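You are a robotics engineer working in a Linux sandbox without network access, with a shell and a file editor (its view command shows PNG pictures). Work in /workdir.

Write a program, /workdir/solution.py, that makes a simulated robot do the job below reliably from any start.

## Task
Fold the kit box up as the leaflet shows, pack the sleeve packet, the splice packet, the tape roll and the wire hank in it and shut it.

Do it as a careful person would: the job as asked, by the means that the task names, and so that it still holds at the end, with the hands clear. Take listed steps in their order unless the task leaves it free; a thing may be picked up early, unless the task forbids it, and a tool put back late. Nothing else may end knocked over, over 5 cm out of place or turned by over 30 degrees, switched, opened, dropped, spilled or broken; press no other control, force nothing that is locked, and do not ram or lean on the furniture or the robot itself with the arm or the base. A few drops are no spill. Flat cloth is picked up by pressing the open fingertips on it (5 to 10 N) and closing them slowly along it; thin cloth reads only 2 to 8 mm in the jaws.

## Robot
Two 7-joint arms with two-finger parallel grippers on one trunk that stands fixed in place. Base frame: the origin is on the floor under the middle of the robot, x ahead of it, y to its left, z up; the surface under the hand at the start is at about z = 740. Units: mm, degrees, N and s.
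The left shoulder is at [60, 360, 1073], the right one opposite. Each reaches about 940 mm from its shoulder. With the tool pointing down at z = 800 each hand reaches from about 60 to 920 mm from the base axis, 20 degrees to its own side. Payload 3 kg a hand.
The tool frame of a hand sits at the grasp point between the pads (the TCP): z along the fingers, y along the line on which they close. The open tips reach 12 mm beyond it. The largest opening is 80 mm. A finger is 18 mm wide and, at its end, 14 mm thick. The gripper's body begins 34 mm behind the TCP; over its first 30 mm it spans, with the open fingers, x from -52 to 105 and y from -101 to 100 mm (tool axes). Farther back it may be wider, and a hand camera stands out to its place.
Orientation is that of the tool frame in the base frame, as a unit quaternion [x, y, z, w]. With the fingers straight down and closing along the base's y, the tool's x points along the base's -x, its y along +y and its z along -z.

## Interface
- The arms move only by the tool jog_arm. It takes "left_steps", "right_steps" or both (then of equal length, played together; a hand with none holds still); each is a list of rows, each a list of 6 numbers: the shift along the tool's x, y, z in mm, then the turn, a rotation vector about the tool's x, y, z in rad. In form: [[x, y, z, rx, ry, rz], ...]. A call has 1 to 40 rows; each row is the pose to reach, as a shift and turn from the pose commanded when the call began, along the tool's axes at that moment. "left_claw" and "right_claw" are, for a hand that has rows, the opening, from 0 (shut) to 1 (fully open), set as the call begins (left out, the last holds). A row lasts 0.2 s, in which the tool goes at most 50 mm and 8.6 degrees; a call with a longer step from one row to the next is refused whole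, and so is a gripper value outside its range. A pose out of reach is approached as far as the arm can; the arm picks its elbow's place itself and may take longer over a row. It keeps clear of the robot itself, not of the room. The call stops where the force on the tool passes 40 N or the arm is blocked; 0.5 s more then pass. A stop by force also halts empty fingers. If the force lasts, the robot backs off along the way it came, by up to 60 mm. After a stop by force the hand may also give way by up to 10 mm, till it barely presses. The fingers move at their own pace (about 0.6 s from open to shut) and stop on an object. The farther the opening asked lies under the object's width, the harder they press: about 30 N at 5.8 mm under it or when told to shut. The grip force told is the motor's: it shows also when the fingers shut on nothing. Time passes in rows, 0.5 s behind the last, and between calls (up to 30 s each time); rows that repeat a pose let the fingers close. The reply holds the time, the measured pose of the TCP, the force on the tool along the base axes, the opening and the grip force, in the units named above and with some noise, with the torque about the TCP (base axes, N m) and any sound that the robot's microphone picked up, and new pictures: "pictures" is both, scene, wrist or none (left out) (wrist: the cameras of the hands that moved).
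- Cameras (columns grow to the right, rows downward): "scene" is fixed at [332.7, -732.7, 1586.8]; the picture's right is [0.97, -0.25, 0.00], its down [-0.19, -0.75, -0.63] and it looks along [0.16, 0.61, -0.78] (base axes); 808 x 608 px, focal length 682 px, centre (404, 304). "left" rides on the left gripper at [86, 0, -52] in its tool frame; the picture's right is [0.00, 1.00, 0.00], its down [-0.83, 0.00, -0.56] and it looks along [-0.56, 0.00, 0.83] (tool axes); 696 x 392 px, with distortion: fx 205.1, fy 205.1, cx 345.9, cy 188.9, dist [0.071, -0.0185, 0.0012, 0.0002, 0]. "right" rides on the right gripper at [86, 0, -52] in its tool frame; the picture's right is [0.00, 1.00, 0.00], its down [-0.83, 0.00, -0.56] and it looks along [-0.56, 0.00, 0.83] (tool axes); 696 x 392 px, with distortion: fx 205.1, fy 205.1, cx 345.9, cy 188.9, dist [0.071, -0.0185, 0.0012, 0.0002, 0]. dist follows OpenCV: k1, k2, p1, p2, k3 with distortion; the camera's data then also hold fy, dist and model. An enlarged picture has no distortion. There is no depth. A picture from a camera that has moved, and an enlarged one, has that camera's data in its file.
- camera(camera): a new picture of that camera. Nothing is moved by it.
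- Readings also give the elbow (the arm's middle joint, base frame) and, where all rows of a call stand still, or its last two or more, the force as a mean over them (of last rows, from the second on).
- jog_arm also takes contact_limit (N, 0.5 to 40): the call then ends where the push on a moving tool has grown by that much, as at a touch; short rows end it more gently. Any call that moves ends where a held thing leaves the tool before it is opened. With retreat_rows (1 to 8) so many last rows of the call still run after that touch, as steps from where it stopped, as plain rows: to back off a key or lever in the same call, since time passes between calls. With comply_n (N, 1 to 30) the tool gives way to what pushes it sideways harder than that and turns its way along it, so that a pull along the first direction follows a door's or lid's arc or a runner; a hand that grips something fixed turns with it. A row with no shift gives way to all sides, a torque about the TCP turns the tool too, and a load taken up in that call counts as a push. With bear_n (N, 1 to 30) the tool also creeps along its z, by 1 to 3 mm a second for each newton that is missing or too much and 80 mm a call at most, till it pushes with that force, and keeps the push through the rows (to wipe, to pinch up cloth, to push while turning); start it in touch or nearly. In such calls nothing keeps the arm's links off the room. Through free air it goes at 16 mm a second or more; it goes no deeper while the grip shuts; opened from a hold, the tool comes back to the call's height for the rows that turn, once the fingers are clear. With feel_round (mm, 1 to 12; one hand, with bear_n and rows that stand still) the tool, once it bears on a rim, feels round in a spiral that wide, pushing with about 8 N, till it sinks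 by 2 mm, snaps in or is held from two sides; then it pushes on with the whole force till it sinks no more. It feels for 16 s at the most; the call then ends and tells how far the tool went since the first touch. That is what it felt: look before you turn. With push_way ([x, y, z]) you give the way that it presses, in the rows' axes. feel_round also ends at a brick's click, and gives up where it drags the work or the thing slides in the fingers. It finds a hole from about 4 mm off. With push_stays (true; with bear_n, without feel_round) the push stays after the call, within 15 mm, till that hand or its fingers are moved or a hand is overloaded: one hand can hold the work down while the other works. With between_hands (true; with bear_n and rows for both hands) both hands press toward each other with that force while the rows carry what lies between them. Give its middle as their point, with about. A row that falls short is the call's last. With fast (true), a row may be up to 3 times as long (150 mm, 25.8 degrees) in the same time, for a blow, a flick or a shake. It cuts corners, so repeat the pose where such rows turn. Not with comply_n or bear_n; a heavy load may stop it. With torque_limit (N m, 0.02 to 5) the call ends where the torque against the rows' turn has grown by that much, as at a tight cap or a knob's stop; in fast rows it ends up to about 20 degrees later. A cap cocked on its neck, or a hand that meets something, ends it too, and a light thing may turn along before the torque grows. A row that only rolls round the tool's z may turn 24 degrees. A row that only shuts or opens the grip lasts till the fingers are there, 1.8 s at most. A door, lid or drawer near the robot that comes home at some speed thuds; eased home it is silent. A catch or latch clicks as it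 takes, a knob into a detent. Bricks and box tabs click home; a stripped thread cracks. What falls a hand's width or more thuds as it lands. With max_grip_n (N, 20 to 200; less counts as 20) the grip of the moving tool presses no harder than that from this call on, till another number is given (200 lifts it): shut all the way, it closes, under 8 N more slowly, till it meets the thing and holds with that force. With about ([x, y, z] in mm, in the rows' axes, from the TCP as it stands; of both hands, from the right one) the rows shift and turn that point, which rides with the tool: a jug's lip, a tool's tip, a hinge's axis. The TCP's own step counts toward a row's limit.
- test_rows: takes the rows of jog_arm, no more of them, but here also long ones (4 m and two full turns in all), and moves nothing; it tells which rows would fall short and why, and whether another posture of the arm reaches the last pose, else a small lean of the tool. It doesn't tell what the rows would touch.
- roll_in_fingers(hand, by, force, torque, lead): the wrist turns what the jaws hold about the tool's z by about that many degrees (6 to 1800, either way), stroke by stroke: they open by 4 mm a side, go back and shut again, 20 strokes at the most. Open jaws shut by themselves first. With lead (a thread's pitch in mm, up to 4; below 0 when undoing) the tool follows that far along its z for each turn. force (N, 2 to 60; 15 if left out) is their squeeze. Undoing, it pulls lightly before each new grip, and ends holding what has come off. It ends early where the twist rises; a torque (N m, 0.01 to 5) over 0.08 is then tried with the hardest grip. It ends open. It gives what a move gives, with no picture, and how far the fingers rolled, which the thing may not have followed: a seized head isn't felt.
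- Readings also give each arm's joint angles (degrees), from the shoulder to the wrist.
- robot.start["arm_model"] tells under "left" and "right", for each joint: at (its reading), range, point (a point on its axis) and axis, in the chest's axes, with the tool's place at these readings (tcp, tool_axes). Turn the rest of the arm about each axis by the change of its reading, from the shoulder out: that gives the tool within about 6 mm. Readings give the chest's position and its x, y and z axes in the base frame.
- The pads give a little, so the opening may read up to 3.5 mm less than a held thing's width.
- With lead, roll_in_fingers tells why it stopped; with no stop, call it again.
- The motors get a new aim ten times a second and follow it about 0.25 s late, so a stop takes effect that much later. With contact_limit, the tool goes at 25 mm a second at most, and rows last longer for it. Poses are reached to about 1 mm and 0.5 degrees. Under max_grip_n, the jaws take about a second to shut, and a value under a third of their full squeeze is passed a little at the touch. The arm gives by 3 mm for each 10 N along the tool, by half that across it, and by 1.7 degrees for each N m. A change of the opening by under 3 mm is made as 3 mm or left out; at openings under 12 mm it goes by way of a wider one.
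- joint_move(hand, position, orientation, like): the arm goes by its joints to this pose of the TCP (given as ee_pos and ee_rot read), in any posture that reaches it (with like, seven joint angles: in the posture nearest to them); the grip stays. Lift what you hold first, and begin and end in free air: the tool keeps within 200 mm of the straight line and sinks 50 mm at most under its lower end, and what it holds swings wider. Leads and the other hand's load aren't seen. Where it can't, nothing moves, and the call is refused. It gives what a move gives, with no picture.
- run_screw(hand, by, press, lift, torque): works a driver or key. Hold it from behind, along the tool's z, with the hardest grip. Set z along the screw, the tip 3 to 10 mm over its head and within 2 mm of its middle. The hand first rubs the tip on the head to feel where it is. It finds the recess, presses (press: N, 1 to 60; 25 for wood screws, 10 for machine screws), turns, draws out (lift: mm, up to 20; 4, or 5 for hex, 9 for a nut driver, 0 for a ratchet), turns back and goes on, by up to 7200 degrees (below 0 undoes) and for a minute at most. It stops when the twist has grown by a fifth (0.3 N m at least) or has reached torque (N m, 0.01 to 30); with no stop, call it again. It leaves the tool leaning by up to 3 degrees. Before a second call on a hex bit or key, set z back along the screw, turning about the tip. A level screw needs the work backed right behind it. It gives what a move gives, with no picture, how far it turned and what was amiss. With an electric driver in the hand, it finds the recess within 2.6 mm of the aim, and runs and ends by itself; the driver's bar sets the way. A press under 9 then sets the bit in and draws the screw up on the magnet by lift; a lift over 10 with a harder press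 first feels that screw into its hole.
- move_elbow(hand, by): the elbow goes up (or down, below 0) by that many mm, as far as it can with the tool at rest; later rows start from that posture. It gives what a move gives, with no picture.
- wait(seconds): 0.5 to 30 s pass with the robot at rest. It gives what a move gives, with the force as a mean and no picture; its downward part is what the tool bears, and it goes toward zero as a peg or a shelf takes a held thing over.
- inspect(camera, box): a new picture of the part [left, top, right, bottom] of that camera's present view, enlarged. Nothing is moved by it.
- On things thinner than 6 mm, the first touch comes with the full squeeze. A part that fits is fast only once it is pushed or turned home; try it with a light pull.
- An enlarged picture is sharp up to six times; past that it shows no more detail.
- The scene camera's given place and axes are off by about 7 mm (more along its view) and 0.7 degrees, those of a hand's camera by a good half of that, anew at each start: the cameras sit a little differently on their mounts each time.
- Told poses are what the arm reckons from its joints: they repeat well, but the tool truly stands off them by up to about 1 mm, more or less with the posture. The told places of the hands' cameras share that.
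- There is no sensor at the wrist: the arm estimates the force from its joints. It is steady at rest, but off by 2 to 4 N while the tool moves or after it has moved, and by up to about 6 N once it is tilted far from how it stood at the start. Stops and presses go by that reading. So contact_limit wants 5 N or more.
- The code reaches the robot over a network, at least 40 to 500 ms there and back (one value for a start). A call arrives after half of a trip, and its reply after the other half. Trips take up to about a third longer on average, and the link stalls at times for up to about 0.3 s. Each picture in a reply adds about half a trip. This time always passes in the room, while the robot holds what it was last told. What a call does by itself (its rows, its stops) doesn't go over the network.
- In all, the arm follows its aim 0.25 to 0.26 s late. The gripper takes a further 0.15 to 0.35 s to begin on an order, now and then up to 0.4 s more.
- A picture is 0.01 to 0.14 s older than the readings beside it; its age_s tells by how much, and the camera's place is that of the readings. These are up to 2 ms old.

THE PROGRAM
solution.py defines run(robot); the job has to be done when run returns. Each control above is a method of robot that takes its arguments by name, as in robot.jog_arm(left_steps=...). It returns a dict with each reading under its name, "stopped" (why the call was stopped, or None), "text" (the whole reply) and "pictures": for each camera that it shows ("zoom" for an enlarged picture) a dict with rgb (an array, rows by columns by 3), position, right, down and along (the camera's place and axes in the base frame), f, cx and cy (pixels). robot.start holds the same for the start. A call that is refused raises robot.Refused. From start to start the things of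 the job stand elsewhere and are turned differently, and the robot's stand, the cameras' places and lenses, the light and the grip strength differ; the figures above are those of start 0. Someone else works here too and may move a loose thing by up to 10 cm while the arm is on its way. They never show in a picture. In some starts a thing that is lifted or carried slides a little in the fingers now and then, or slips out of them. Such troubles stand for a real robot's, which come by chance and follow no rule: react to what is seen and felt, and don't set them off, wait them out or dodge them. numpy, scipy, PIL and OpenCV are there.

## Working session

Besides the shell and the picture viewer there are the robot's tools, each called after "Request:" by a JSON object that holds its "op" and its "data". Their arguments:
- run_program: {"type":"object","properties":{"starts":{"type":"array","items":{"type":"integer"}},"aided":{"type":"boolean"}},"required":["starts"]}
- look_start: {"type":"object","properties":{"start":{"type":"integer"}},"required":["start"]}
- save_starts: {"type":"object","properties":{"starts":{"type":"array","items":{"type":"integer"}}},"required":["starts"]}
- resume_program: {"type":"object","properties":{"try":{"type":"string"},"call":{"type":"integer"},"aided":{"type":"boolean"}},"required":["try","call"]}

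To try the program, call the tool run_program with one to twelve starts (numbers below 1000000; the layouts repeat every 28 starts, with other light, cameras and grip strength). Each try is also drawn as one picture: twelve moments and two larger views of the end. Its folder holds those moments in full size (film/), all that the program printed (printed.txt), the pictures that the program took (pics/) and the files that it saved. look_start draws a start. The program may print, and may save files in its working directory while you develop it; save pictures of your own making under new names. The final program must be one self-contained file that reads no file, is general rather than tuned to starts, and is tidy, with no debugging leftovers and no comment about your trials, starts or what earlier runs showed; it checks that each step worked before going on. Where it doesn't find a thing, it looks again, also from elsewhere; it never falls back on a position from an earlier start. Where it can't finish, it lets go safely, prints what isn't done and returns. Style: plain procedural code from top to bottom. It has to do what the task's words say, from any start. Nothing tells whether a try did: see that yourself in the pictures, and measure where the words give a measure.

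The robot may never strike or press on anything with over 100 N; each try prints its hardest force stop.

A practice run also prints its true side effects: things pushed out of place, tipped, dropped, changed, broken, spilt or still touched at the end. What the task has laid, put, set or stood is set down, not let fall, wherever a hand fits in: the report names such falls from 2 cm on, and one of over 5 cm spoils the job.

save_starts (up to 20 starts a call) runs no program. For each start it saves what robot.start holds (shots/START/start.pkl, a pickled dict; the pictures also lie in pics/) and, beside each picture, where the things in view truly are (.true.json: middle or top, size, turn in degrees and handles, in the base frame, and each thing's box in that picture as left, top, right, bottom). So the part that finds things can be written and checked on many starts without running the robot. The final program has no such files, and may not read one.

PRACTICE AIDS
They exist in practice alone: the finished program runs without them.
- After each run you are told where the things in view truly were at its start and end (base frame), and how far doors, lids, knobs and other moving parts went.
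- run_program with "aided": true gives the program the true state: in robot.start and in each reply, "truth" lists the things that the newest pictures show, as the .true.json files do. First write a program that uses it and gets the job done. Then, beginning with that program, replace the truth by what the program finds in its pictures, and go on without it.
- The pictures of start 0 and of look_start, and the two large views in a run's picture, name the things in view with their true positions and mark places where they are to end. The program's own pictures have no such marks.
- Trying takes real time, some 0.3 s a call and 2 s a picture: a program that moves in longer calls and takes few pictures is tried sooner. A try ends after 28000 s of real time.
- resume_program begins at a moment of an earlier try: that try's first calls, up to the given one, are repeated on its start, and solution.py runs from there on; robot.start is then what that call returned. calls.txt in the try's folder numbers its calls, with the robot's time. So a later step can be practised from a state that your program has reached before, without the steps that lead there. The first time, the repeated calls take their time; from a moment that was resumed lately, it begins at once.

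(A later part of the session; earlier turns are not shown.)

```bash
cd /workdir && cat src/20_look.py
```

```text
# ---------------------------------------------------------------- looking

def posed(x, y, height, yaw=0):
    """A pose of the base frame with the fingertips that high over the table."""
    return np.array([x, y, TABLE + height + 12]), rot('z', yaw) @ DOWN


def overview(turn):
    """Pictures of the whole table, from other places at each turn."""
    views = []
    for x, y, height, yaw in ((375 + 50 * turn, 270 - 30 * turn, 350, 0), (560 - 40 * turn, 460, 320, 80)):
        move({'left': [posed(x, y, height, -yaw)] * 2, 'right': [posed(x, -y, height, yaw)] * 2}, jaws={'left': 80, 'right': 80})
        views += [snapshot(side) for side in SIDES]
    return views


def survey():
    """Find the blank, the table's edge, the leaflet, the bin and the things."""
    for turn in range(3):
        views = overview(turn)
        for view in views[:2]:
            balance(view)
        views = [view_of(view['side'], view['picture']) for view in views]
        if find_blank(views) and find_edge(views) and find_leaflet(views):
            views = [view_of(view['side'], view['picture']) for view in views]
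            for name in THINGS:
                find_thing(views, name)
            find_bin(views)
            if len(state['things']) == len(THINGS) or turn == 2:
                return
    raise RuntimeError('the blank, the table or the leaflet was not found')


LOW = {FRONT: (-130, 150), BACK: (190, 150)}
HIGH = {FRONT: (-170, 300), BACK: (300, 300)}


def look(*scans, spots=LOW, either=({},)):
    """Measure where the box lies and how far the folds named in the scans stand, and in the best of the rival scans.

    A hand that has no spot to look from is holding the box in its place."""
    def cover():
        return np.subtract(*overlap(views))

    def settle(start, rival):
        expect(start)
        for reaches in ((30, 16, 8), (8, 4, 3)):
            for choices in (rival, *scans):
                scan(choices, cover)
            agree = fit_box(views, free, reaches)
        card, table = overlap(views)
        return dict(score=card - 3 * table + 6 * agree, agree=agree / len(views), stray=table / (card + 1), parts=parts())

    def parts():
        return {name: model[name] for name in free}

    def best_of(fits):
        return max(fits, key=lambda fit: fit['score'])

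    model, loose = state['model'], len(spots) > 1
    free = {'place': (20, 20, 5) if loose else (2, 1, 0.5), **{name: 2.8 for choices in (*either, *scans) for name in choices}}
    before = parts()
    for again in range(3):
        move({hand: [at((0, y, height + 30 * again), across(hand))] * 2 for hand, (y, height) in spots.items()}, jaws=dict.fromkeys(spots, 80))
        sync(*spots)
        views = [snapshot(hand) for hand in spots]
        best = best_of(settle(before, rival) for rival in either)
        for start in (before, best['parts']):
            if loose and (best['agree'] < 105 or best['stray'] > 0.01):
                # The box may have been moved.
                expect(start)
                for step in (30, 10):
                    scan({'place': [model['place'] + np.multiply(shift, (step, step, step / 3))
                                    for shift in itertools.product(range(-3, 4), range(-3, 4), range(-2, 3))]}, cover)
                moved = parts()
                best = best_of([best] + [settle(moved, rival) for rival in either])
        good = best['agree'] > 25 and best['stray'] < 0.04 + 0.01 * again
        expect(best['parts'] if good else before)
        if good:
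            return views
    raise RuntimeError('the box does not look as it should')


def spread_elbow(side):
    """Bring an arm into a plain posture with its elbow a little outward, clear of the other arm."""
    (x, y, _), turn = aim(side)
    inward = np.degrees(np.arctan2(360 - OUTWARD[side] * y, x - 60))
    if abs(reading(side, 'joint angles')[2] - 30) > 8:
        with contextlib.suppress(state['robot'].Refused):
            state['reply'] = state['robot'].joint_move(
                hand=side, position=reading(side, 'ee_pos').tolist(), orientation=reading(side, 'ee_rot').tolist(),
                like=[float(inward - 35), 0, 35, 135, 0, 50, float(inward + OUTWARD[side] * yaw_of(turn))])
            sync(side)


def spread_elbows():
    move({hand: [at((0, y, height), across(hand))] for hand, (y, height) in HIGH.items()})
    for side in SIDES:
        spread_elbow(side)


def calibrate():
    """Learn how the hands' cameras sit on their mounts, from the flat blank seen with the hands turned."""
    views = []
    for x, apart, height, yaw in ((-50, 150, 110, -40), (-20, 140, 210, 0), (0, 130, 130, 85)):
        move({hand: [at((x, 70 + e * apart, height), rot('z', -e * yaw) @ DOWN)] * 3 for hand, e in END.items()}, jaws={FRONT: 80, BACK: 80})
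        views += [snapshot(hand) for hand in END]
    mount = (5, 5, 6, 0.5, 0.5, 0.5, 0.2)
    fit_box(views, {'place': (20, 20, 5), 'left': mount, 'right': mount}, (16, 8, 4, 3))
    if min(len(match_outline(view, 1)) for view in views) < 40:
        raise RuntimeError('the pictures of the blank do not agree')


# ---------------------------------------------------------------- picking and placing

def hand_points(opening):
    """Corners of the fingers, the gripper's body, its camera and the wrist, in the tool frame."""
    blocks = [((-9, 9), (opening / 2, opening / 2 + FINGER), (0, 12)), ((-9, 9), (-opening / 2, -opening / 2 - FINGER), (0, 12)),
              ((-25, 25), (-101, -50, 0, 50, 101), (-34, -105)), ((70, 108), (-15, 15), (-37, -75)),
              ((-52,), (-15, 15), (-42, -80)), ((-40, 40), (-88, 45), (-110, -145)), ((-65, 65), (-65, 65), (-170, -290))]
    return np.array([(x, y, z) for xs, ys, zs in blocks for x in xs for y in ys for z in zs], float)


def is_free(points, name):
    """Whether these points keep off the leaflet, the bin, the box and the other things."""
    x, y, z = local(points, state['leaflet']).T
    hits = (abs(y) < 225) & (z < 280) & (x > 0.7 * z - 15)
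    hits |= (sample(state['bin'], ((points[:, :2] - PLAN[0, 0]) / CELL).clip(0, np.array(PLAN.shape[:2]) - 1)[None, :, ::-1])[0] < 15) & (z < 150)
    if fold('front wall') > 45:
        x, y, z = local(points, state['model']['place']).T
        y = y * state['mirror']
        between_walls = (abs(x) < 83) & ((y > -85) & (y < 89) | (y > 103) & (y < 325))
        hits |= (abs(x) < 100) & (y > -105) & (y < 365) & (z < 57) & ~between_walls
    for other, place in state['things'].items():
        x, y, z = local(points, place).T
        hits |= (other != name) & (abs(x) < THINGS[other]['length'] / 2 + 5) & (abs(y) < THINGS[other]['width'] / 2 + 5) & (z < 26)
    return not hits.any()


def can_reach(side, pose):
    wrist = wrist_from_shoulder(side, pose)
    twist = OUTWARD[side] * (yaw_of(pose[1]) - np.degrees(np.arctan2(wrist[1], wrist[0])))
    return LEAST_REACH + 2 < np.linalg.norm(wrist) < MOST_REACH and -185 < twist < 105


def backed_off(pose, by):
    return pose[0] - by * pose[1][:, 2], pose[1]


def grasp_at(name, place, half, skew, nod, roll, shift, narrower):
    """The pose and the opening for one way to take a thing."""
    thing = THINGS[name]
    opening = min(80, (thing['width'] + 18 * abs(cos_sin(skew)[1])) / cos_sin(skew)[0] + 34 - narrower)
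    height = max(9, 2 + (opening / 2 + FINGER) * abs(cos_sin(roll)[1]) + 9 * abs(cos_sin(nod)[1]))
    turn = rot('z', place[2] + half + skew) @ rot('y', nod) @ rot('x', roll) @ DOWN
    point = rot('z', place[2]) @ [shift, 0, 0] + [place[0], place[1], TABLE + ground(place) + height]
    return (point - turn @ TIP, turn), opening


def has_room(side, pose, opening, name):
    """Whether the arm reaches a pose beside a thing, and the hand touches nothing else on its way there."""
    if not can_reach(side, pose):
        return False
    points = np.vstack([hand_points(opening) @ pose[1].T + backed_off(pose, by)[0] for by in (0, 75)])
    return points[:, 2].min() > TABLE + 1 and is_free(points, name)


def awkwardness(way):
    return np.abs(way[1:]) @ [1, 0.8, 2, 0.5, 0.3]


def choose_grasp(name, side, place, most=70):
    """The plainest way to take a thing for which there is room."""
    thing = THINGS[name]
    is_round = thing['length'] == thing['width']
    ways = [(half, skew, nod, roll, shift, narrower)
            for half in (np.arange(0, 360, 20) - place[2] if is_round else (0, 180))
            for skew in ((0,) if is_round else (0, -12, 12, -25, 25, -38, 38))
            for nod in (0, -10, 10, -20, 20, -30, 30) for roll in (0, -10, 10)
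            for shift in ((0, -25, 25) if thing['colour'] == 'yellow' else (0,)) for narrower in (0, 14)]
    for way in sorted(ways, key=lambda way: awkwardness(way) + abs(wrap(place[2] + way[0])) / 30):
        if awkwardness(way) <= most and has_room(side, *grasp_at(name, place, *way), name):
            return way
    return None


def footprint(name, place, margin=0):
    """Points all over the patch of table that a thing covers at a place, and that far around it."""
    long, wide = (THINGS[name][size] / 2 + margin for size in ('length', 'width'))
    points = [(x, y, 10) for x in np.linspace(-long, long, 7) for y in np.linspace(-wide, wide, 5)]
    return points @ rot('z', place[2]).T + [place[0], place[1], TABLE]


def may_lie(name, place, margin):
    x, y, _ = footprint(name, place, 25).T
    return x.min() > state['edge'] and state['ends'][0] < y.min() and y.max() < state['ends'][1] and is_free(footprint(name, place, margin), name)


def travel(side, pose, height, **options):
    """Go to a pose at this height, passing in front of the leaflet."""
    lane = state['leaflet'][0] - 210 * abs(cos_sin(state['leaflet'][2])[1]) - 90
    stops = [(np.array([min(p[0], lane), p[1], TABLE + height + 12]), turn) for p, turn in (aim(side), pose)]
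    beside = pose[0][1] - state['leaflet'][1], aim(side)[0][1] - state['leaflet'][1]
    if min(beside) > 340 or max(beside) < -340:
        stops = [(np.array([p[0], p[1], TABLE + height + 12]), turn) for p, turn in (aim(side), pose)]
    halfway = (stops[0][0] + stops[1][0]) / 2, rot('z', np.mean([yaw_of(turn) for _, turn in stops])) @ DOWN
    move({side: [stops[0], halfway, stops[1], pose, pose]}, **options)


def stand_by(side):
    travel(side, posed(420, 400 * OUTWARD[side], 250), 250, jaws={side: 80})
    spread_elbow(side)


def choose_drag(name, side, place):
    """Where the shut fingers start and end to slide a thing that there is no room to take to where there is."""
    drags = []
    for bearing in range(0, 360, 30):
        spot = place + 70 * rot('z', bearing)[:, 0]
        way = may_lie(name, spot, 10) and may_lie(name, (place + spot) / 2, 0) and choose_grasp(name, side, spot)
        for yaw, nod, roll in itertools.product(range(-90, 91, 15), (0, -12, -25), (0, -15, 15)) if way else ():
            turn = rot('y', nod) @ rot('x', roll) @ rot('z', yaw) @ DOWN
            poses = [([x, y, TABLE + 18] - turn @ TIP, turn) for x, y, _ in (place, spot)]
            if all(has_room(side, pose, 0, name) for pose in poses):
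                drags.append((2 * awkwardness(way) - nod + abs(roll) + abs(yaw) / 10, poses))
    if not drags:
        raise RuntimeError(f'there is no room to take the {name}')
    return min(drags, key=lambda drag: drag[0])[1]


def drag_clear(name, side, start, end):
    move({side: [backed_off(start, 20)] * 3}, mm=10, jaws={side: 0})
    move({side: [start]}, mm=2, contact_limit=6)
    height = aim(side)[0][2] - start[0][2]
    if height < 14:
        move({side: [raised(start, height - 2)] * 2 + [raised(end, height - 2)]}, mm=18)
        state['things'][name] += 0.9 * (end[0] - start[0])
    move({side: [backed_off(aim(side), 75)]}, mm=15)


def take(name, side, pose, opening):
    move({side: [backed_off(pose, 28)]}, mm=15, jaws={side: opening})
    if not move({side: [pose]}, mm=5, contact_limit=10):
        move({side: still(side, 1)}, jaws={side: 0}, max_grip_n=20)
        if holds(side, name):
            state['load'] = side
            lift(side, by=30, mm=10)
            return True
    move({side: still(side) + [backed_off(pose, 75)]}, mm=20, jaws={side: opening})
    return False


def look_closely(name, side, over):
    """A highlight may hide a thing from one spot, so others close by are tried as well."""
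    others = [(over[0] + (x, y, 25), over[1]) for x, y in ((-60, 60), (-60, -60), (60, 60), (60, -60), (0, 70), (0, -70))]
    for pose in [over] + [pose for pose in others if has_room(side, pose, 80, name)][:3]:
        move({side: [pose] * 2}, jaws={side: 80})
        if find_thing([snapshot(side)], name):
            move({side: [over] * 2})
            sync(side)
            return True
    return False


def pick(name):
    """Take a thing up after a close look. Gives the hand, and whether it holds the thing squarely."""
    misses = 0
    for _ in range(12):
        if name not in state['things']:
            if misses > 2:
                break
            find_thing(overview(misses), name)
            misses += 1
            continue
        place = state['things'][name]
        side = 'left' if place[1] > state['model']['place'][1] else 'right'
        way = choose_grasp(name, side, place)
        plan = grasp_at(name, place, *way) if way else choose_drag(name, side, place)
        over = backed_off(plan[0], 75)
        if np.linalg.norm(row(aim(side), over) * [1, 1, 1, 80, 80, 80]) > 60:
            travel(side, over, 130, jaws={side: 80})
        if not look_closely(name, side, over):
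            del state['things'][name]
            continue
        seen = state['things'][name]
        seen[2] = place[2] + wrap(seen[2] - place[2], 180) * (THINGS[name]['length'] != THINGS[name]['width'])
        if np.abs(seen - place).max() > (16 if way and has_room(side, *grasp_at(name, seen, *way), name) else 6):
            continue
        if not way:
            drag_clear(name, side, *plan)
        elif take(name, side, *grasp_at(name, seen, *way)):
            return side, not any(way[2:4])
    raise RuntimeError(f'the {name} was not found or not gripped')


def holds(side, name):
    """Whether the jaws stand as wide as the thing is, or as thick if it has landed on its narrow side."""
    opening = reading(side, 'gripper_width')
    return -9 < opening - THINGS[name]['width'] < 5 or name in state['fallen'] and 15 < opening < 25


def check_load(side, name):
    if not holds(side, name):
        state['load'] = None
        state['fallen'].add(name)
        raise RuntimeError(f'the {name} has slipped out of the jaws')


def set_down(side, name, pose):
    """Lower a held thing until it stands."""
    check_load(side, name)
    move({side: [raised(pose, -1)]}, mm=5, contact_limit=7)
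    if aim(side)[0][2] > pose[0][2] + 24:
        raise RuntimeError(f'the {name} met something on its way down')


def release(side):
    move({side: still(side, 3) + [raised(aim(side), 70)]}, mm=14, jaws={side: min(80, reading(side, 'gripper_width') + 8)})
    state['load'] = None


def passage(target):
    """The places through which the blank slides to the target, swerving round the leaflet's foot."""
    rim = np.vstack([part['rim'] for part in PANELS.values()]) * [1, state['mirror'], 1]
    places = np.linspace(state['model']['place'], target, 11)
    for step, place in enumerate(places[:-1]):
        x, y, _ = local(rim @ rot('z', place[2]).T + [place[0], place[1], TABLE], state['leaflet']).T
        place[0] -= np.clip(x[abs(y) < 230] + 25, 0, min(10 * step, 25)).max(initial=0)
    return places


def in_the_way(points, target):
    """Whether any of the points lies where the blank passes or the fingers work."""
    for place in passage(target):
        x, y, _ = (local(points, place) * [1, state['mirror'], 1]).T
        if ((abs(x) < 145) & (y > -160) & (y < 330) | (abs(x) < 90) & (y > -248) & (y < 413)).any():
            return True
    return bool(((abs(x) < 185) & (abs(y) < 110) | (abs(x) < 155) & (y > -235) & (y < 400) | (abs(x) < 40) & (y > -325) & (y < 500)).any())


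def put_aside(side, name, target):
    """Set the held thing down at the nearest free spot that is easy to reach."""
    spots = [np.array([x, OUTWARD[side] * y, 0.0]) for x in range(370, 830, 15) for y in range(200, 640, 15)]
    for spot in sorted(spots, key=lambda spot: np.linalg.norm(spot[:2] - aim(side)[0][:2])):
        clear = may_lie(name, spot, 30) and not in_the_way(footprint(name, spot, 14), target)
        if clear and all(choose_grasp(name, side, spot + [off, off * OUTWARD[side], 0], 0) for off in (-7, 7)):
            pose = posed(spot[0], spot[1], 9)
            travel(side, raised(pose, 30), 85 if fold('front wall') > 45 else 45, mm=30)
            set_down(side, name, pose)
            release(side)
            state['things'][name] = spot
            return
    raise RuntimeError(f'there is no free spot for the {name}')


# ---------------------------------------------------------------- trying again and letting go

def free_hand(side):
    """Set down what the hand carries, open it, draw it back and unwind its wrist."""
    if state['load'] == side and reading(side, 'gripper_width') > 8:
        state['load'] = None
        move({side: [raised(aim(side), TABLE + 20 - aim(side)[0][2])]}, mm=5, contact_limit=7)
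    place, turn = backed_off(aim(side), np.clip(TABLE + 150 - aim(side)[0][2], 30, 110))
    roll, outward = reading(side, 'joint angles')[6], OUTWARD[side]
    unwound = place + [0, 30 * outward, 0], turn @ rot('z', (roll - np.clip(roll, -150, 60)) * outward)
    move({side: still(side, 4) + [(place, turn), unwound]}, mm=15, jaws={side: min(80, reading(side, 'gripper_width') + 20)})


def let_go():
    """Free the working hand and then the one that holds the box; one that is hemmed in has another turn."""
    wait(0.5)
    waiting = sorted(SIDES, key=lambda side: reading(side, 'wrist_force')[2])
    for side in waiting * 3:
        if side in waiting:
            with contextlib.suppress(RuntimeError, state['robot'].Refused):
                free_hand(side)
                waiting.remove(side)
    state['load'] = None
    sync(*SIDES)


def attempt(action, *arguments):
    """Do an action; if it goes wrong, free the hands so that the next look can tell what is left to do."""
    try:
        action(*arguments)
        return True
    except (RuntimeError, state['robot'].Refused):
        let_go()
        return False


def fold_until(name, least, action):
    """Repeat an action on a panel until a look shows that it stays folded at least this far."""
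    for again in range(5):
        if fold(name) >= least - again:
            return
        if again < 4:
            if name[0] != 'wing':
                keep_in_place()
            done = attempt(action, *name[1:], again)
            views = look({name: range(120, -1, -5)})
            if name[0] == 'ear' and fold(name) > 22:
                # From here on an ear stands before other card, and only its shading tells how far it has turned.
                scan({name: range(least if done and again else 25, 106)}, lambda: contrast(views, name))
    raise RuntimeError(f'one {name[0]} does not stay folded')


# ---------------------------------------------------------------- laying the blank out

def work_place():
    """Where the blank lies square, on the table and with room for the hands before the leaflet."""
    y = -80 * state['mirror']
    lx, ly, turn = state['leaflet']
    foot = min(lx - np.tan(np.radians(turn)) * np.clip(y + dy * state['mirror'] - ly, -210, 210) for dy in (-90, 110))
    nearest, farthest = state['edge'] + 140, foot - 195
    return np.array([min(max(530, nearest + 15), max(farthest - 15, (nearest + farthest) / 2)), y, 0.0])


def shift_thing(name, target):
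    side, _ = pick(name)
    put_aside(side, name, target)
    stand_by(side)


def carry_blank(target):
    """Clamp the blank lightly by its two ends between the hands and slide it to the target."""
    def ends(*steps):
        return {hand: [at((0, y + END[hand] * gap, z), across(hand)) for gap, z in steps] for hand, y in ((FRONT, -220.5), (BACK, 386))}

    move(ends((-40, 200), (14, 50)), jaws={FRONT: 80, BACK: 80})
    move(ends((14, 7), (14, 7)), mm=20)
    sync(FRONT, BACK)
    move(ends((11, 0.8)), mm=1.5)
    zero = force(BACK)[1] - force(FRONT)[1]
    for gap in (-3, -4.5):
        move(ends((gap, 0.8)), mm=3)
        if force(BACK)[1] - force(FRONT)[1] - zero > 9:
            break
    move(ends((gap, 4)), mm=2)
    paths = {FRONT: [], BACK: []}
    for place in passage(target)[1:]:
        expect({'place': place})
        for hand, poses in ends((gap, 4)).items():
            paths[hand] += poses
    move(paths, mm=10, deg=3)
    move(ends((12, 4), (14, 50)), mm=8)


def lies_off(tolerance):
    return (abs(state['model']['place'] - work_place()) > tolerance).any()


def make_room():
    """Shift one thing that is in the way, or else bring the blank to its place. Tells whether either was needed."""
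    target = work_place()
    for name, place in state['things'].items():
        if in_the_way(footprint(name, place), target):
            attempt(shift_thing, name, target)
            return True
    if lies_off((8, 20, 2.5)):
        attempt(carry_blank, target)
        return True
    return False


def look_around():
    x, y, _ = work_place()
    move({side: [posed(x - 60, y + 80 * state['mirror'] + 230 * OUTWARD[side], 300)] * 2 for side in SIDES}, jaws=dict.fromkeys(SIDES, 80))
    views = [snapshot(side) for side in SIDES]
    for name in THINGS:
        find_thing(views, name)
    return views


def keep_in_place():
    """Bring the half folded blank back if it has been moved."""
    for _ in range(5):
        if lies_off((20, 45, 7)):
            look_around()
            make_room()
            spread_elbows()
            look()


def lay_out():
    survey()
    for _ in range(12):
        if not make_room() and attempt(calibrate):
            return
        if not find_blank(look_around()):
            survey()
    raise RuntimeError('the blank could not be laid square and clear')
```

```bash
cd /workdir && cat src/30_tray.py src/40_lid.py
```

```text
# ---------------------------------------------------------------- the side walls

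def pad(hand, s):
    """The lower edge of the pad on side s of a wide open hand that closes along X."""
    return 0, 40 * s * END[hand], 12


def carry_edge(hand, offset, way, newtons, poses):
    """Push against the card's edge just so hard that friction takes it up through the poses.

    Gives how far the finger has sunk past the last one."""
    def lean_on(point, turn, push, slack, tries, mm):
        for _ in range(tries):
            move({hand: [at(point + push * way, turn, offset)]}, mm=mm, deg=1.5)
            missing = newtons + (force(hand) - zero) @ way
            push += np.clip(0.7 * missing, -2, 4)
            if missing < slack:
                return push
        raise RuntimeError('the edge slipped off the finger')

    way = np.array(way, float)
    point, turn = poses[0]
    move({hand: [at(point - 7 * way + [0, 0, z], turn, offset) for z in (50, 6, 6)]}, mm=20)
    sync(hand)
    zero = force(hand)
    lower = np.zeros(3)
    for _ in range(3):
        # The card is thin, so a finger that has ridden up on the way is set again.
        move({hand: [at(point - 5 * way, turn, offset)]}, mm=1.5)
        push = lean_on(point - lower, turn, 3.0, 1.5, 7, 2)
        excess = where(hand, offset)[2] - point[2]
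        if excess < 1.1:
            break
        lower[2] += excess - 0.6
    for index, (point, turn) in enumerate(poses[1:]):
        push = lean_on(point, turn, push, 3, 4, 6 if index else 2)
    return (where(hand, offset) - point) @ way


def lever(s, again):
    """Start a side's crease: one hand pins that side while the other lifts the opposite edge."""
    lifter, pinner, apart, start, top = (BACK, FRONT, 48, 0, 30) if s == NEAR else (FRONT, BACK, 95, 2.5, 32)
    turn, offset, y = rot('y', -2.4 * s) @ across(lifter), pad(lifter, -s), 15 + END[lifter] * apart / 2
    move({lifter: [at((-s * 152, y, 50), turn, offset)], pinner: [at((s * 126, 30 - y, 50), across(pinner, 18))]}, jaws={lifter: 80, pinner: 0})
    press(pinner, s * 126, 30 - y, across(pinner, 18), 22)

    def edge(degrees, radius, drop=0):
        c, n = cos_sin(degrees)
        return np.array([s * (91.5 - radius * c), y, 0.2 + 236 * n - drop])

    carry_edge(lifter, offset, (s, 0, 0), 7 + again,
               [(edge(start + degrees, 236.5 - degrees ** 2 / 220, 236 * cos_sin(start)[1]), turn) for degrees in (0, 1.5, 5, 10, 16, 23, top)])
    down = [edge(degrees, 229) for degrees in (24, 17, 10)] + [(-s * 158, y, 38), (-s * 158, y, 90)]
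    move({lifter: [at(point, turn, offset) for point in down]}, mm=10)
    ease_off(pinner)


def wall_point(s, y, degrees, lean, push=0):
    """Where a pad that leans outward must have its lower edge to hold a side wall at this angle."""
    (c, n), (lean_c, lean_n) = cos_sin(degrees), cos_sin(lean)
    if degrees < 90 - lean:
        x, z = 53.5 * c + 1.5 * n, 1.5 + 53.5 * n - 1.5 * c
        below = min(4 + max(0, degrees - 35) / 4, 12, (z - FINGER * lean_n) / lean_c)
        x, z = x - lean_n * below - push, z - lean_c * below
    else:
        x, z = 41.5 * c + (1.5 - push) * n, 1.5 + 41.5 * n - (1.5 - push) * c
    return np.array([s * (91.5 + x), y, z])


def wall_path(s, y, lean, angles, push=0):
    return [at(wall_point(s, y, degrees, lean, push), rot('y', lean * s) @ across(FRONT), pad(FRONT, s)) for degrees in angles]


def lift_side(s, again):
    """Stand a side wall up by its edge while the other hand holds the floor down."""
    if fold(('side', s)) < 3 and fold(('side', -s)) < 20:
        lever(s, again)
        look()
    turn, offset, y = rot('y', 7 * s) @ across(FRONT), pad(FRONT, s), -42
    move({FRONT: [at((s * 152, y - 30, 70), turn, offset)], BACK: [at((-14 * s, 45, 70), across(BACK, 14))]})
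    hold_down(BACK, -14 * s, 45, 22)
    angles = [degrees for degrees in (6, 11, 17, 24, 32, 42) if degrees > fold(('side', s)) - 9]
    sunk = carry_edge(FRONT, offset, (-s, 0, 0), 10 + again,
                      [(wall_point(s, y, degrees, 7) - [0, 0, 0.7 * (again > 0)], turn) for degrees in angles])
    move({FRONT: wall_path(s, y, 7, (52, 62, 72, 82, 90), min(sunk, 10) + 2)}, mm=6)
    move({FRONT: wall_path(s, y, 7, (80, 65, 50, 40)) + wall_path(s, y, 7, [40], -12) + [at((s * 148, y, 75), turn, offset)]}, mm=12)
    ease_off(BACK)


def bend_side(s, again):
    """Bend a side wall far past upright and hold it there, so that it springs back to about upright."""
    turn, offset, y = rot('y', 15 * s) @ across(FRONT), pad(FRONT, s), 55
    hold_down(BACK, 0, 175, 22)
    move({FRONT: [at((s * 145, y, 85), turn, offset)] + wall_path(s, y, 15, [40], -10)}, mm=25)
    move({FRONT: wall_path(s, y, 15, (45, 58, 72, 85, 98, 110, 120, 130, 142 - 2.5 * s + 4 * again), 2)}, mm=6)
    wait(10)
    move({FRONT: wall_path(s, y, 15, (125, 110, 95, 80, 65, 55))}, mm=10)
    move({FRONT: wall_path(s, y, 15, [55], -8) + [at((s * 130, y, 80), turn, offset)]}, mm=15)
    ease_off(BACK)


def raise_sides():
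    spread_elbows()
    for action, least, order in ((lever, 4, (NEAR, FAR)), (lift_side, 32, (NEAR, FAR)), (bend_side, 82, (FAR, NEAR))):
        for s in order:
            fold_until(('side', s), least, action)


# ---------------------------------------------------------------- the ears

def twist_ear(s, e, again):
    """Pinch an ear and turn it far past square about its crease."""
    hand, holder = (FRONT, BACK) if e == END[FRONT] else (BACK, FRONT)
    start, top = np.clip(fold(('ear', s, e)), 0, 90), 150 - 2 * s + 3 * again
    flip = 180 if (hand, s) == (BACK, NEAR) else 0

    def pose(degrees, z=34):
        c, n = cos_sin(degrees)
        return at((s * (92.5 - 45 * n), e * (93.2 + 45 * c), z), rot('z', s * e * (degrees - 90) + flip) @ DOWN)

    hold_down(holder, 0, -e * 175, 18)
    move({hand: [pose(max(start, 20), 110), pose(start, 80)]}, jaws={hand: 50})
    move({hand: [pose(start)]}, mm=12)
    pinch(hand, 0.8, 6, 20)
    move({hand: [pose(degrees) for degrees in np.linspace(start, top, 11)]}, deg=8)
    wait(6)
    move({hand: [pose(degrees) for degrees in (135, 120, 105, 90)]})
    move({hand: still(hand, 4) + [pose(90, 80)]}, mm=15, jaws={hand: 30})
    ease_off(holder)


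def turn_ears_in():
    for e in END.values():
        for s in (FAR, NEAR):
            fold_until(('ear', s, e), 81, twist_ear)


# ---------------------------------------------------------------- the front wall

def leading(opening):
    """The lower edge of the pad on the lid's side, of a hand that closes along Y."""
    return 0, opening / 2, 12


def knuckle(opening):
    """The lower edge of that finger's back."""
    return leading(opening + 2 * FINGER)


def trailing(opening):
    return 0, -opening / 2, 12


def strip_point(degrees, radius):
    """A point under the strip of front wall and inner wall, were it to stay straight."""
    c, n = cos_sin(degrees)
    return np.array([0, -96.6 - radius * c - 1.5 * n, 0.2 + radius * n - min(degrees / 20, 1) * 1.5 * c])


def strip_path(opening, *steps):
    return [at(strip_point(degrees, radius), along(-lean), knuckle(opening)) for degrees, radius, lean in steps]


def lift_front():
    """Bend the strip up by its edge, so far that a finger fits under it afterwards.

    Near the trunk a quick lean makes the tool dip, so the hand leans slowly at the strip."""
    hold_down(BACK, 0, 175, 21)
    move({FRONT: [at((0, -216, 70), DOWN, knuckle(0))]}, jaws={FRONT: 0})
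    sunk = carry_edge(FRONT, knuckle(0), (0, 1, 0), 5.5, [(strip_point(degrees, radius), along(-lean)) for degrees, radius, lean
                                                          in ((0, 112, 0), (3, 112, 3), (9, 112, 11), (17, 111, 21))])
    move({FRONT: strip_path(0, (28, 108.5 - sunk, 33), (40, 108 - sunk, 35), (50, 107 - sunk, 28), (60, 106 - sunk, 20))}, mm=6, deg=1.5)
    move({FRONT: strip_path(0, (45, 110, 25), (30, 112, 22), (17, 116, 15), (8, 118, 10), (8, 140, 8), (40, 180, 0))}, mm=12, deg=3)
    ease_off(BACK)


def press_wall_top(y, turn, offset, newtons):
    """With the front wall between the open jaws, press on its top with the palm."""
    for z in (6, 3, 1, -0.5, -2, -3, -4, -5):
        if force(FRONT)[2] < newtons:
            move({FRONT: [at((0, y, z), turn, offset)] * 2}, mm=1.5)


def strip_is_hooked():
    return fold('wall top') + fold('inner wall') > 35


def strip_lies_flat():
    shift, turn = panel_frames()['inner wall']
    return (shift + turn @ [0, -208.5, 0])[2] - TABLE < 22 and not strip_is_hooked()


def roll_front():
    """Stand the front wall up and lay the inner wall over the ears, ending with the wall between the jaws."""
    def behind(opening, *steps):
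        return {FRONT: [at((0, y, z), along(-lean), trailing(opening)) for y, z, lean in steps]}

    if strip_is_hooked():
        move(behind(50, (-210, 130, 30)), jaws={FRONT: 50})
        move(behind(50, (-210, 45, 30), (-165, 40, 42), (-145, 38, 45), (-122, 42, 42)), mm=8, deg=1.5)
    else:
        move({FRONT: strip_path(50, (40, 180, 0), (20, 140, 8))}, mm=25, jaws={FRONT: 50})
        move({FRONT: strip_path(50, (8, 130, 8), (8, 113, 8), (14, 106, 15), (25, 100, 26), (38, 98, 33), (50, 98, 35), (60, 98, 35),
                                (70, 98, 30), (80, 98, 25), (90, 97, 20))}, mm=8, deg=1.5)
        move({FRONT: [at(rot('x', -degrees) @ [0, -1.5, radius] + [0, -96.6, 54.5], along(-lean), knuckle(50))
                      for degrees, radius, lean in ((22, 45, 15), (45, 46, 10), (60, 48, 12), (75, 52, 15))]}, mm=6, deg=1.5)
    # Pushed past upright, the front wall levers the ears in under the inner wall; drawing back frees them.
    move(behind(50, (-112, 47, 35), (-100, 50, 25)), mm=4, deg=1.5)
    move(behind(50, (-98.5, 47.5, 18), (-108, 47, 20)), mm=3, deg=1.5)
    for opening, *step in ((46, -106, 45, 14), (43, -104, 43, 8), (43, -101, 38, 4), (37, -99, 27, 4), (33, -98.6, 18, 0)):
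        move(behind(opening, step, step), mm=2.5, deg=2, jaws={FRONT: opening})
        if force(FRONT)[2] > 20:
            raise RuntimeError('the inner wall is caught on the ears')
    # Unless the wall's top is creased flat, it would spring up and draw the tabs out again.
    press_wall_top(-100, along(6), trailing(33), 29.5)
    wait(6)
    move(behind(33, (-99, 17, 0)), mm=4, deg=2)


def squeeze_front():
    """Shut the jaws on front wall and inner wall until the two lie together."""
    for opening in (26, 19):
        move({FRONT: [at((0, -98.5, 16), DOWN, trailing(opening))] * 2}, mm=4, jaws={FRONT: opening})
    for _ in range(4):
        move({FRONT: [at((0, -93, 17.8), along(8))]}, deg=2, jaws={FRONT: reading(FRONT, 'gripper_width') + 10})
        pinch(FRONT, 5, 40)
        if reading(FRONT, 'gripper_width') < 14:
            return
    check_hold(FRONT, 5, 22)


def snap_tabs():
    """Draw the inner wall against the front wall, then press on their top until the tabs click home."""
    def pull(*steps):
        return {FRONT: [at((0, y, z), along(3), leading(24)) for y, z in steps]}

    for y in (-101, -103, -105):
        move(pull((y, 17), (y, 17), (y, 17)), mm=3, jaws={FRONT: 24})
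        move(pull((y, 7), (y + 11, 7)), mm=2)
        press_wall_top(y + 11, along(3), leading(24), 26)
        move(pull((y + 11, 17)), mm=6)
        if state['clicks'] > 1:
            break
    move({FRONT: [at((0, -93, z), along(3)) for z in (17, 17, 17, 75)]}, mm=10, jaws={FRONT: 60})


def straddle_front():
    move({FRONT: [at((0, -93.3, z), DOWN) for z in (90, 70)]}, mm=25, jaws={FRONT: 40})
    move({FRONT: [at((0, -93.3, 34), DOWN)]}, mm=9)


def grip_tray():
    """Pinch the double front wall."""
    straddle_front()
    pinch(FRONT, 6, 11.5)


def fold_front():
    hold_down(BACK, 0, 175, 21)
    roll_front()
    # Shutting jaws may jerk the box, which is not to happen under a pressing finger.
    lift(BACK, by=15, mm=5)
    squeeze_front()
    press(BACK, 0, 175, across(BACK, 14), 21)
    snap_tabs()
    ease_off(BACK)


def lock_front():
    spread_elbows()
    for _ in range(10):
        state['clicks'] = 0
        attempt(lift_front if strip_lies_flat() else fold_front)
        look({'front wall': range(90, -1, -15), 'wall top': (82, 55, 25, 10, 0), 'inner wall': (98, 40, 15, 0)},
             {('side', NEAR): [87], ('side', FAR): [87]})
        if state['clicks'] and fold('front wall') > 80 and attempt(grip_tray):
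            expect({'front wall': 90, 'wall top': 82, 'inner wall': 98})
            for s in (NEAR, FAR):
                expect({('side', s): 89.5, ('ear', s, END[FRONT]): 90})
            return
    raise RuntimeError('the front wall does not stay locked')


# ---------------------------------------------------------------- the back wall, the wings and the flap

def lid_point(back, lid, radius, out=0):
    """A point that far from the lid's crease and that far outside its middle plane."""
    return np.array([0, 96.6, 1.5]) + rot('x', back) @ [0, 53, 0] + rot('x', back + lid) @ [0, radius, -out]


def flap_point(back, lid, flap, radius, out=0):
    return lid_point(back, lid, 183.1) + rot('x', back + lid + flap) @ [0, radius, -out]


def lid_slope():
    return fold('back wall') + fold('lid')


def tipped(point, turn, degrees):
    """A pose on the tray when that is tipped up about its front edge."""
    edge = np.array([0, -98.1, 0])
    return at(edge + rot('x', degrees) @ (point - edge), rot('x', degrees) @ turn)


def front_grip(tip=0):
    return tipped(np.array([0, -93.3, 34]), DOWN, tip)


def flap_grip(back, flap, radius=20, lid=0, tip=0):
    return tipped(flap_point(back, lid, flap, radius), along(90 - back - lid - flap), tip)


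def move_tray(place):
    """Carry the tray by its front wall, a little off the table."""
    start, path = state['model']['place'], []
    lift(FRONT, by=TABLE + 46.5 - aim(FRONT)[0][2], mm=1.5)
    for share in np.linspace(0.25, 1, 4):
        expect({'place': start + share * (place - start)})
        path.append(raised(front_grip(), 0.5))
    move({FRONT: path}, mm=6, deg=2.5)
    lift(FRONT, by=-4.5, mm=1.5)


def release_tray():
    """Let go of the front wall and press its tabs home again, since the pinch draws them up a little."""
    move({FRONT: still(FRONT, 4) + [at((0, -93, 16), DOWN)]}, mm=6, jaws={FRONT: 30})
    press_wall_top(-93, DOWN, TIP, 26)
    wait(3)
    move({FRONT: [at((0, -93, z), DOWN) for z in (10, 20, 100)]}, mm=15)


def raise_back():
    """Tip the tray so that the flap can be pinched in the air, and stand the back wall up by it."""
    move({BACK: [at((0, 380, 270), along(20)), flap_grip(-5, 0, 100, tip=30)]}, jaws={BACK: 76})
    move({FRONT: [front_grip(tip) for tip in (0, 10, 20, 30)]}, deg=2.5)
    move({BACK: [flap_grip(-5, 0, tip=30)]}, mm=20)
    move({BACK: still(BACK, 1)}, jaws={BACK: 0}, max_grip_n=200)
    if reading(BACK, 'gripper_width') < 1:
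        move({BACK: [flap_grip(-5, 0, 100, tip=30)]})
        move({FRONT: [front_grip(tip) for tip in (20, 10, 0)]}, deg=2.5)
        raise RuntimeError('the flap was missed')
    shares = np.arange(1, 9) / 8
    move({BACK: [flap_grip(95 * share - 5, 0, 20 + share, tip=30 - 30 * share) for share in shares],
          FRONT: [raised(front_grip(30 - 30 * share), -4 * share) for share in shares]}, mm=15)
    wait(5)
    move({BACK: [flap_grip(back, 0, 21) for back in range(80, 35, -10)]}, mm=15)
    move({BACK: still(BACK, 4) + [flap_grip(40, 0, 85)]}, mm=20, jaws={BACK: 70})


def look_at_lid():
    wings = {('wing', s): [fold(('wing', s))] for s in (NEAR, FAR)}
    look({'back wall': range(0, 61, 5), 'lid': [0], 'flap': [0], **wings}, spots={BACK: (280, 270)})


def twist_wing(s):
    """Pinch a wing of the raised lid and turn it in past square."""
    back, lid = fold('back wall'), fold('lid')
    frame = rot('x', back + lid - 90)

    def pose(degrees):
        turn = frame @ rot('z', -s * degrees)
        return at(lid_point(back, lid, 148) + [s * 87, 0, 0] + turn @ [28 if s == FAR else -36, 0, 0],
                  turn @ rot('y', 35 if s == FAR else -10) @ DOWN)

    clear = at(lid_point(back, lid, 267) + [s * 110, 0, 0], frame @ DOWN)
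    move({BACK: [clear, backed_off(pose(0), 55)]}, jaws={BACK: 70})
    move({BACK: [pose(0)]}, mm=20)
    pinch(BACK, 0.8, 6)
    move({BACK: [pose(degrees) for degrees in np.linspace(0, 102, 8)]})
    wait(3)
    move({BACK: [pose(degrees) for degrees in (85, 70, 58)]})
    move({BACK: still(BACK, 4) + [backed_off(pose(58), 55), clear]}, mm=20, jaws={BACK: 30})
    expect({('wing', s): 57})


def fold_flap():
    """Pinch the flap and lay the lid down by it, so that the flap turns in past square."""
    back, lid = fold('back wall'), fold('lid')
    move({BACK: [flap_grip(back, 0, 100, lid)]}, jaws={BACK: 70})
    move({BACK: [flap_grip(back, 0, 20, lid)]}, mm=20)
    pinch(BACK, 0.8, 6)
    move({BACK: [flap_grip(back + share * (1 - back), 100 * share, 20, lid - share * lid) for share in np.linspace(0, 1, 8)]}, mm=12)
    release_tray()
    hold_lid_down()
    move({BACK: [flap_grip(1, flap) for flap in (85, 70, 58)]})
    move({BACK: still(BACK, 4) + [flap_grip(1, 58, 80)]}, mm=15, jaws={BACK: 30})
    expect({'flap': 58})
    leave_lid()


def hold_lid_down():
    move({FRONT: [at((0, y, z), across(FRONT, 12)) for y, z in ((60, 130), (168, 100))]}, jaws={FRONT: 80})
    hold_down(FRONT, 0, 168, 24, lean=12)


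def leave_lid():
    move({FRONT: [at((0, y, z), across(FRONT, 12)) for y, z in ((168, 10), (160, 30))]}, mm=8)
    move({FRONT: [at((0, 120, 110), across(FRONT, 12))]})


def crease_wings_and_flap():
    if reading(FRONT, 'gripper_width') > 14:
        grip_tray()
    square = work_place()
    square[0] = np.clip(square[0], min(480, square[0] + 45), max(550, state['edge'] + 105))
    move_tray(square)
    if lid_slope() < 18:
        raise_back()
    look_at_lid()
    for s in (FAR, NEAR):
        if fold(('wing', s)) < 35:
            # The wrist rolls less far one way, so the tray is turned to meet it.
            turned = s == NEAR
            if turned:
                move_tray(square + [30, 0, -20 * state['mirror']])
            twist_wing(s)
            if turned:
                move_tray(square)
            look_at_lid()
    fold_flap()


def bend_wing(s, again):
    """Bend a wing far past upright and hold it there."""
    def pose(degrees, lean):
        c, n = cos_sin(degrees)
        return at((s * (87 + 36 * c + 1.5 * n), 285, 1.5 + 36 * n - 1.5 * c), rot('y', lean * s) @ across(BACK), pad(BACK, s))

    turn = rot('y', 10 * s) @ across(BACK)
    move({BACK: [at((s * 130, 300, 85), turn, pad(BACK, s))]})
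    hold_lid_down()
    move({BACK: [at((s * 130, 285, z), turn, pad(BACK, s)) for z in (75, 26)]}, mm=25)
    move({BACK: [pose(*step) for step in ((50, 10), (65, 10), (80, 10), (95, 12), (110, 15), (125, 18), (140, 18), (156 + 3 * again, 18))]}, mm=5)
    wait(5 + 3 * again)
    move({BACK: [pose(*step) for step in ((135, 18), (110, 15), (85, 10), (65, 10))] + [at((s * 110, 285, 75), turn, pad(BACK, s))]}, mm=10)
    move({BACK: [at((0, 330, 150), across(BACK))]})
    leave_lid()


def look_from_above(*scans):
    """The lid's crease is either still straight or has taken a fold."""
    creased = [{'back wall': [degrees], 'lid': range(32, 93, 5), 'flap': (58, 86)} for degrees in (32, 50, 69, 88)]
    look(*scans, spots=HIGH, either=[{'back wall': range(0, 61, 4), 'lid': [0], 'flap': [58]}] + creased)


def shape_lid():
    creases = [('wing', FAR), ('wing', NEAR), 'flap']
    for _ in range(4):
        attempt(crease_wings_and_flap)
        look_from_above({'front wall': (90, 52)}, *({name: range(0, 91, 10)} for name in creases))
        if fold('front wall') < 70:
            lock_front()
        elif min(map(fold, creases)) > 35 and lid_slope() < 18:
            break
    else:
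        raise RuntimeError('the wings and the flap do not stay folded')
    expect({'front wall': 90})
    spread_elbows()
    for s in (FAR, NEAR):
        fold_until(('wing', s), 86, bend_wing)
```

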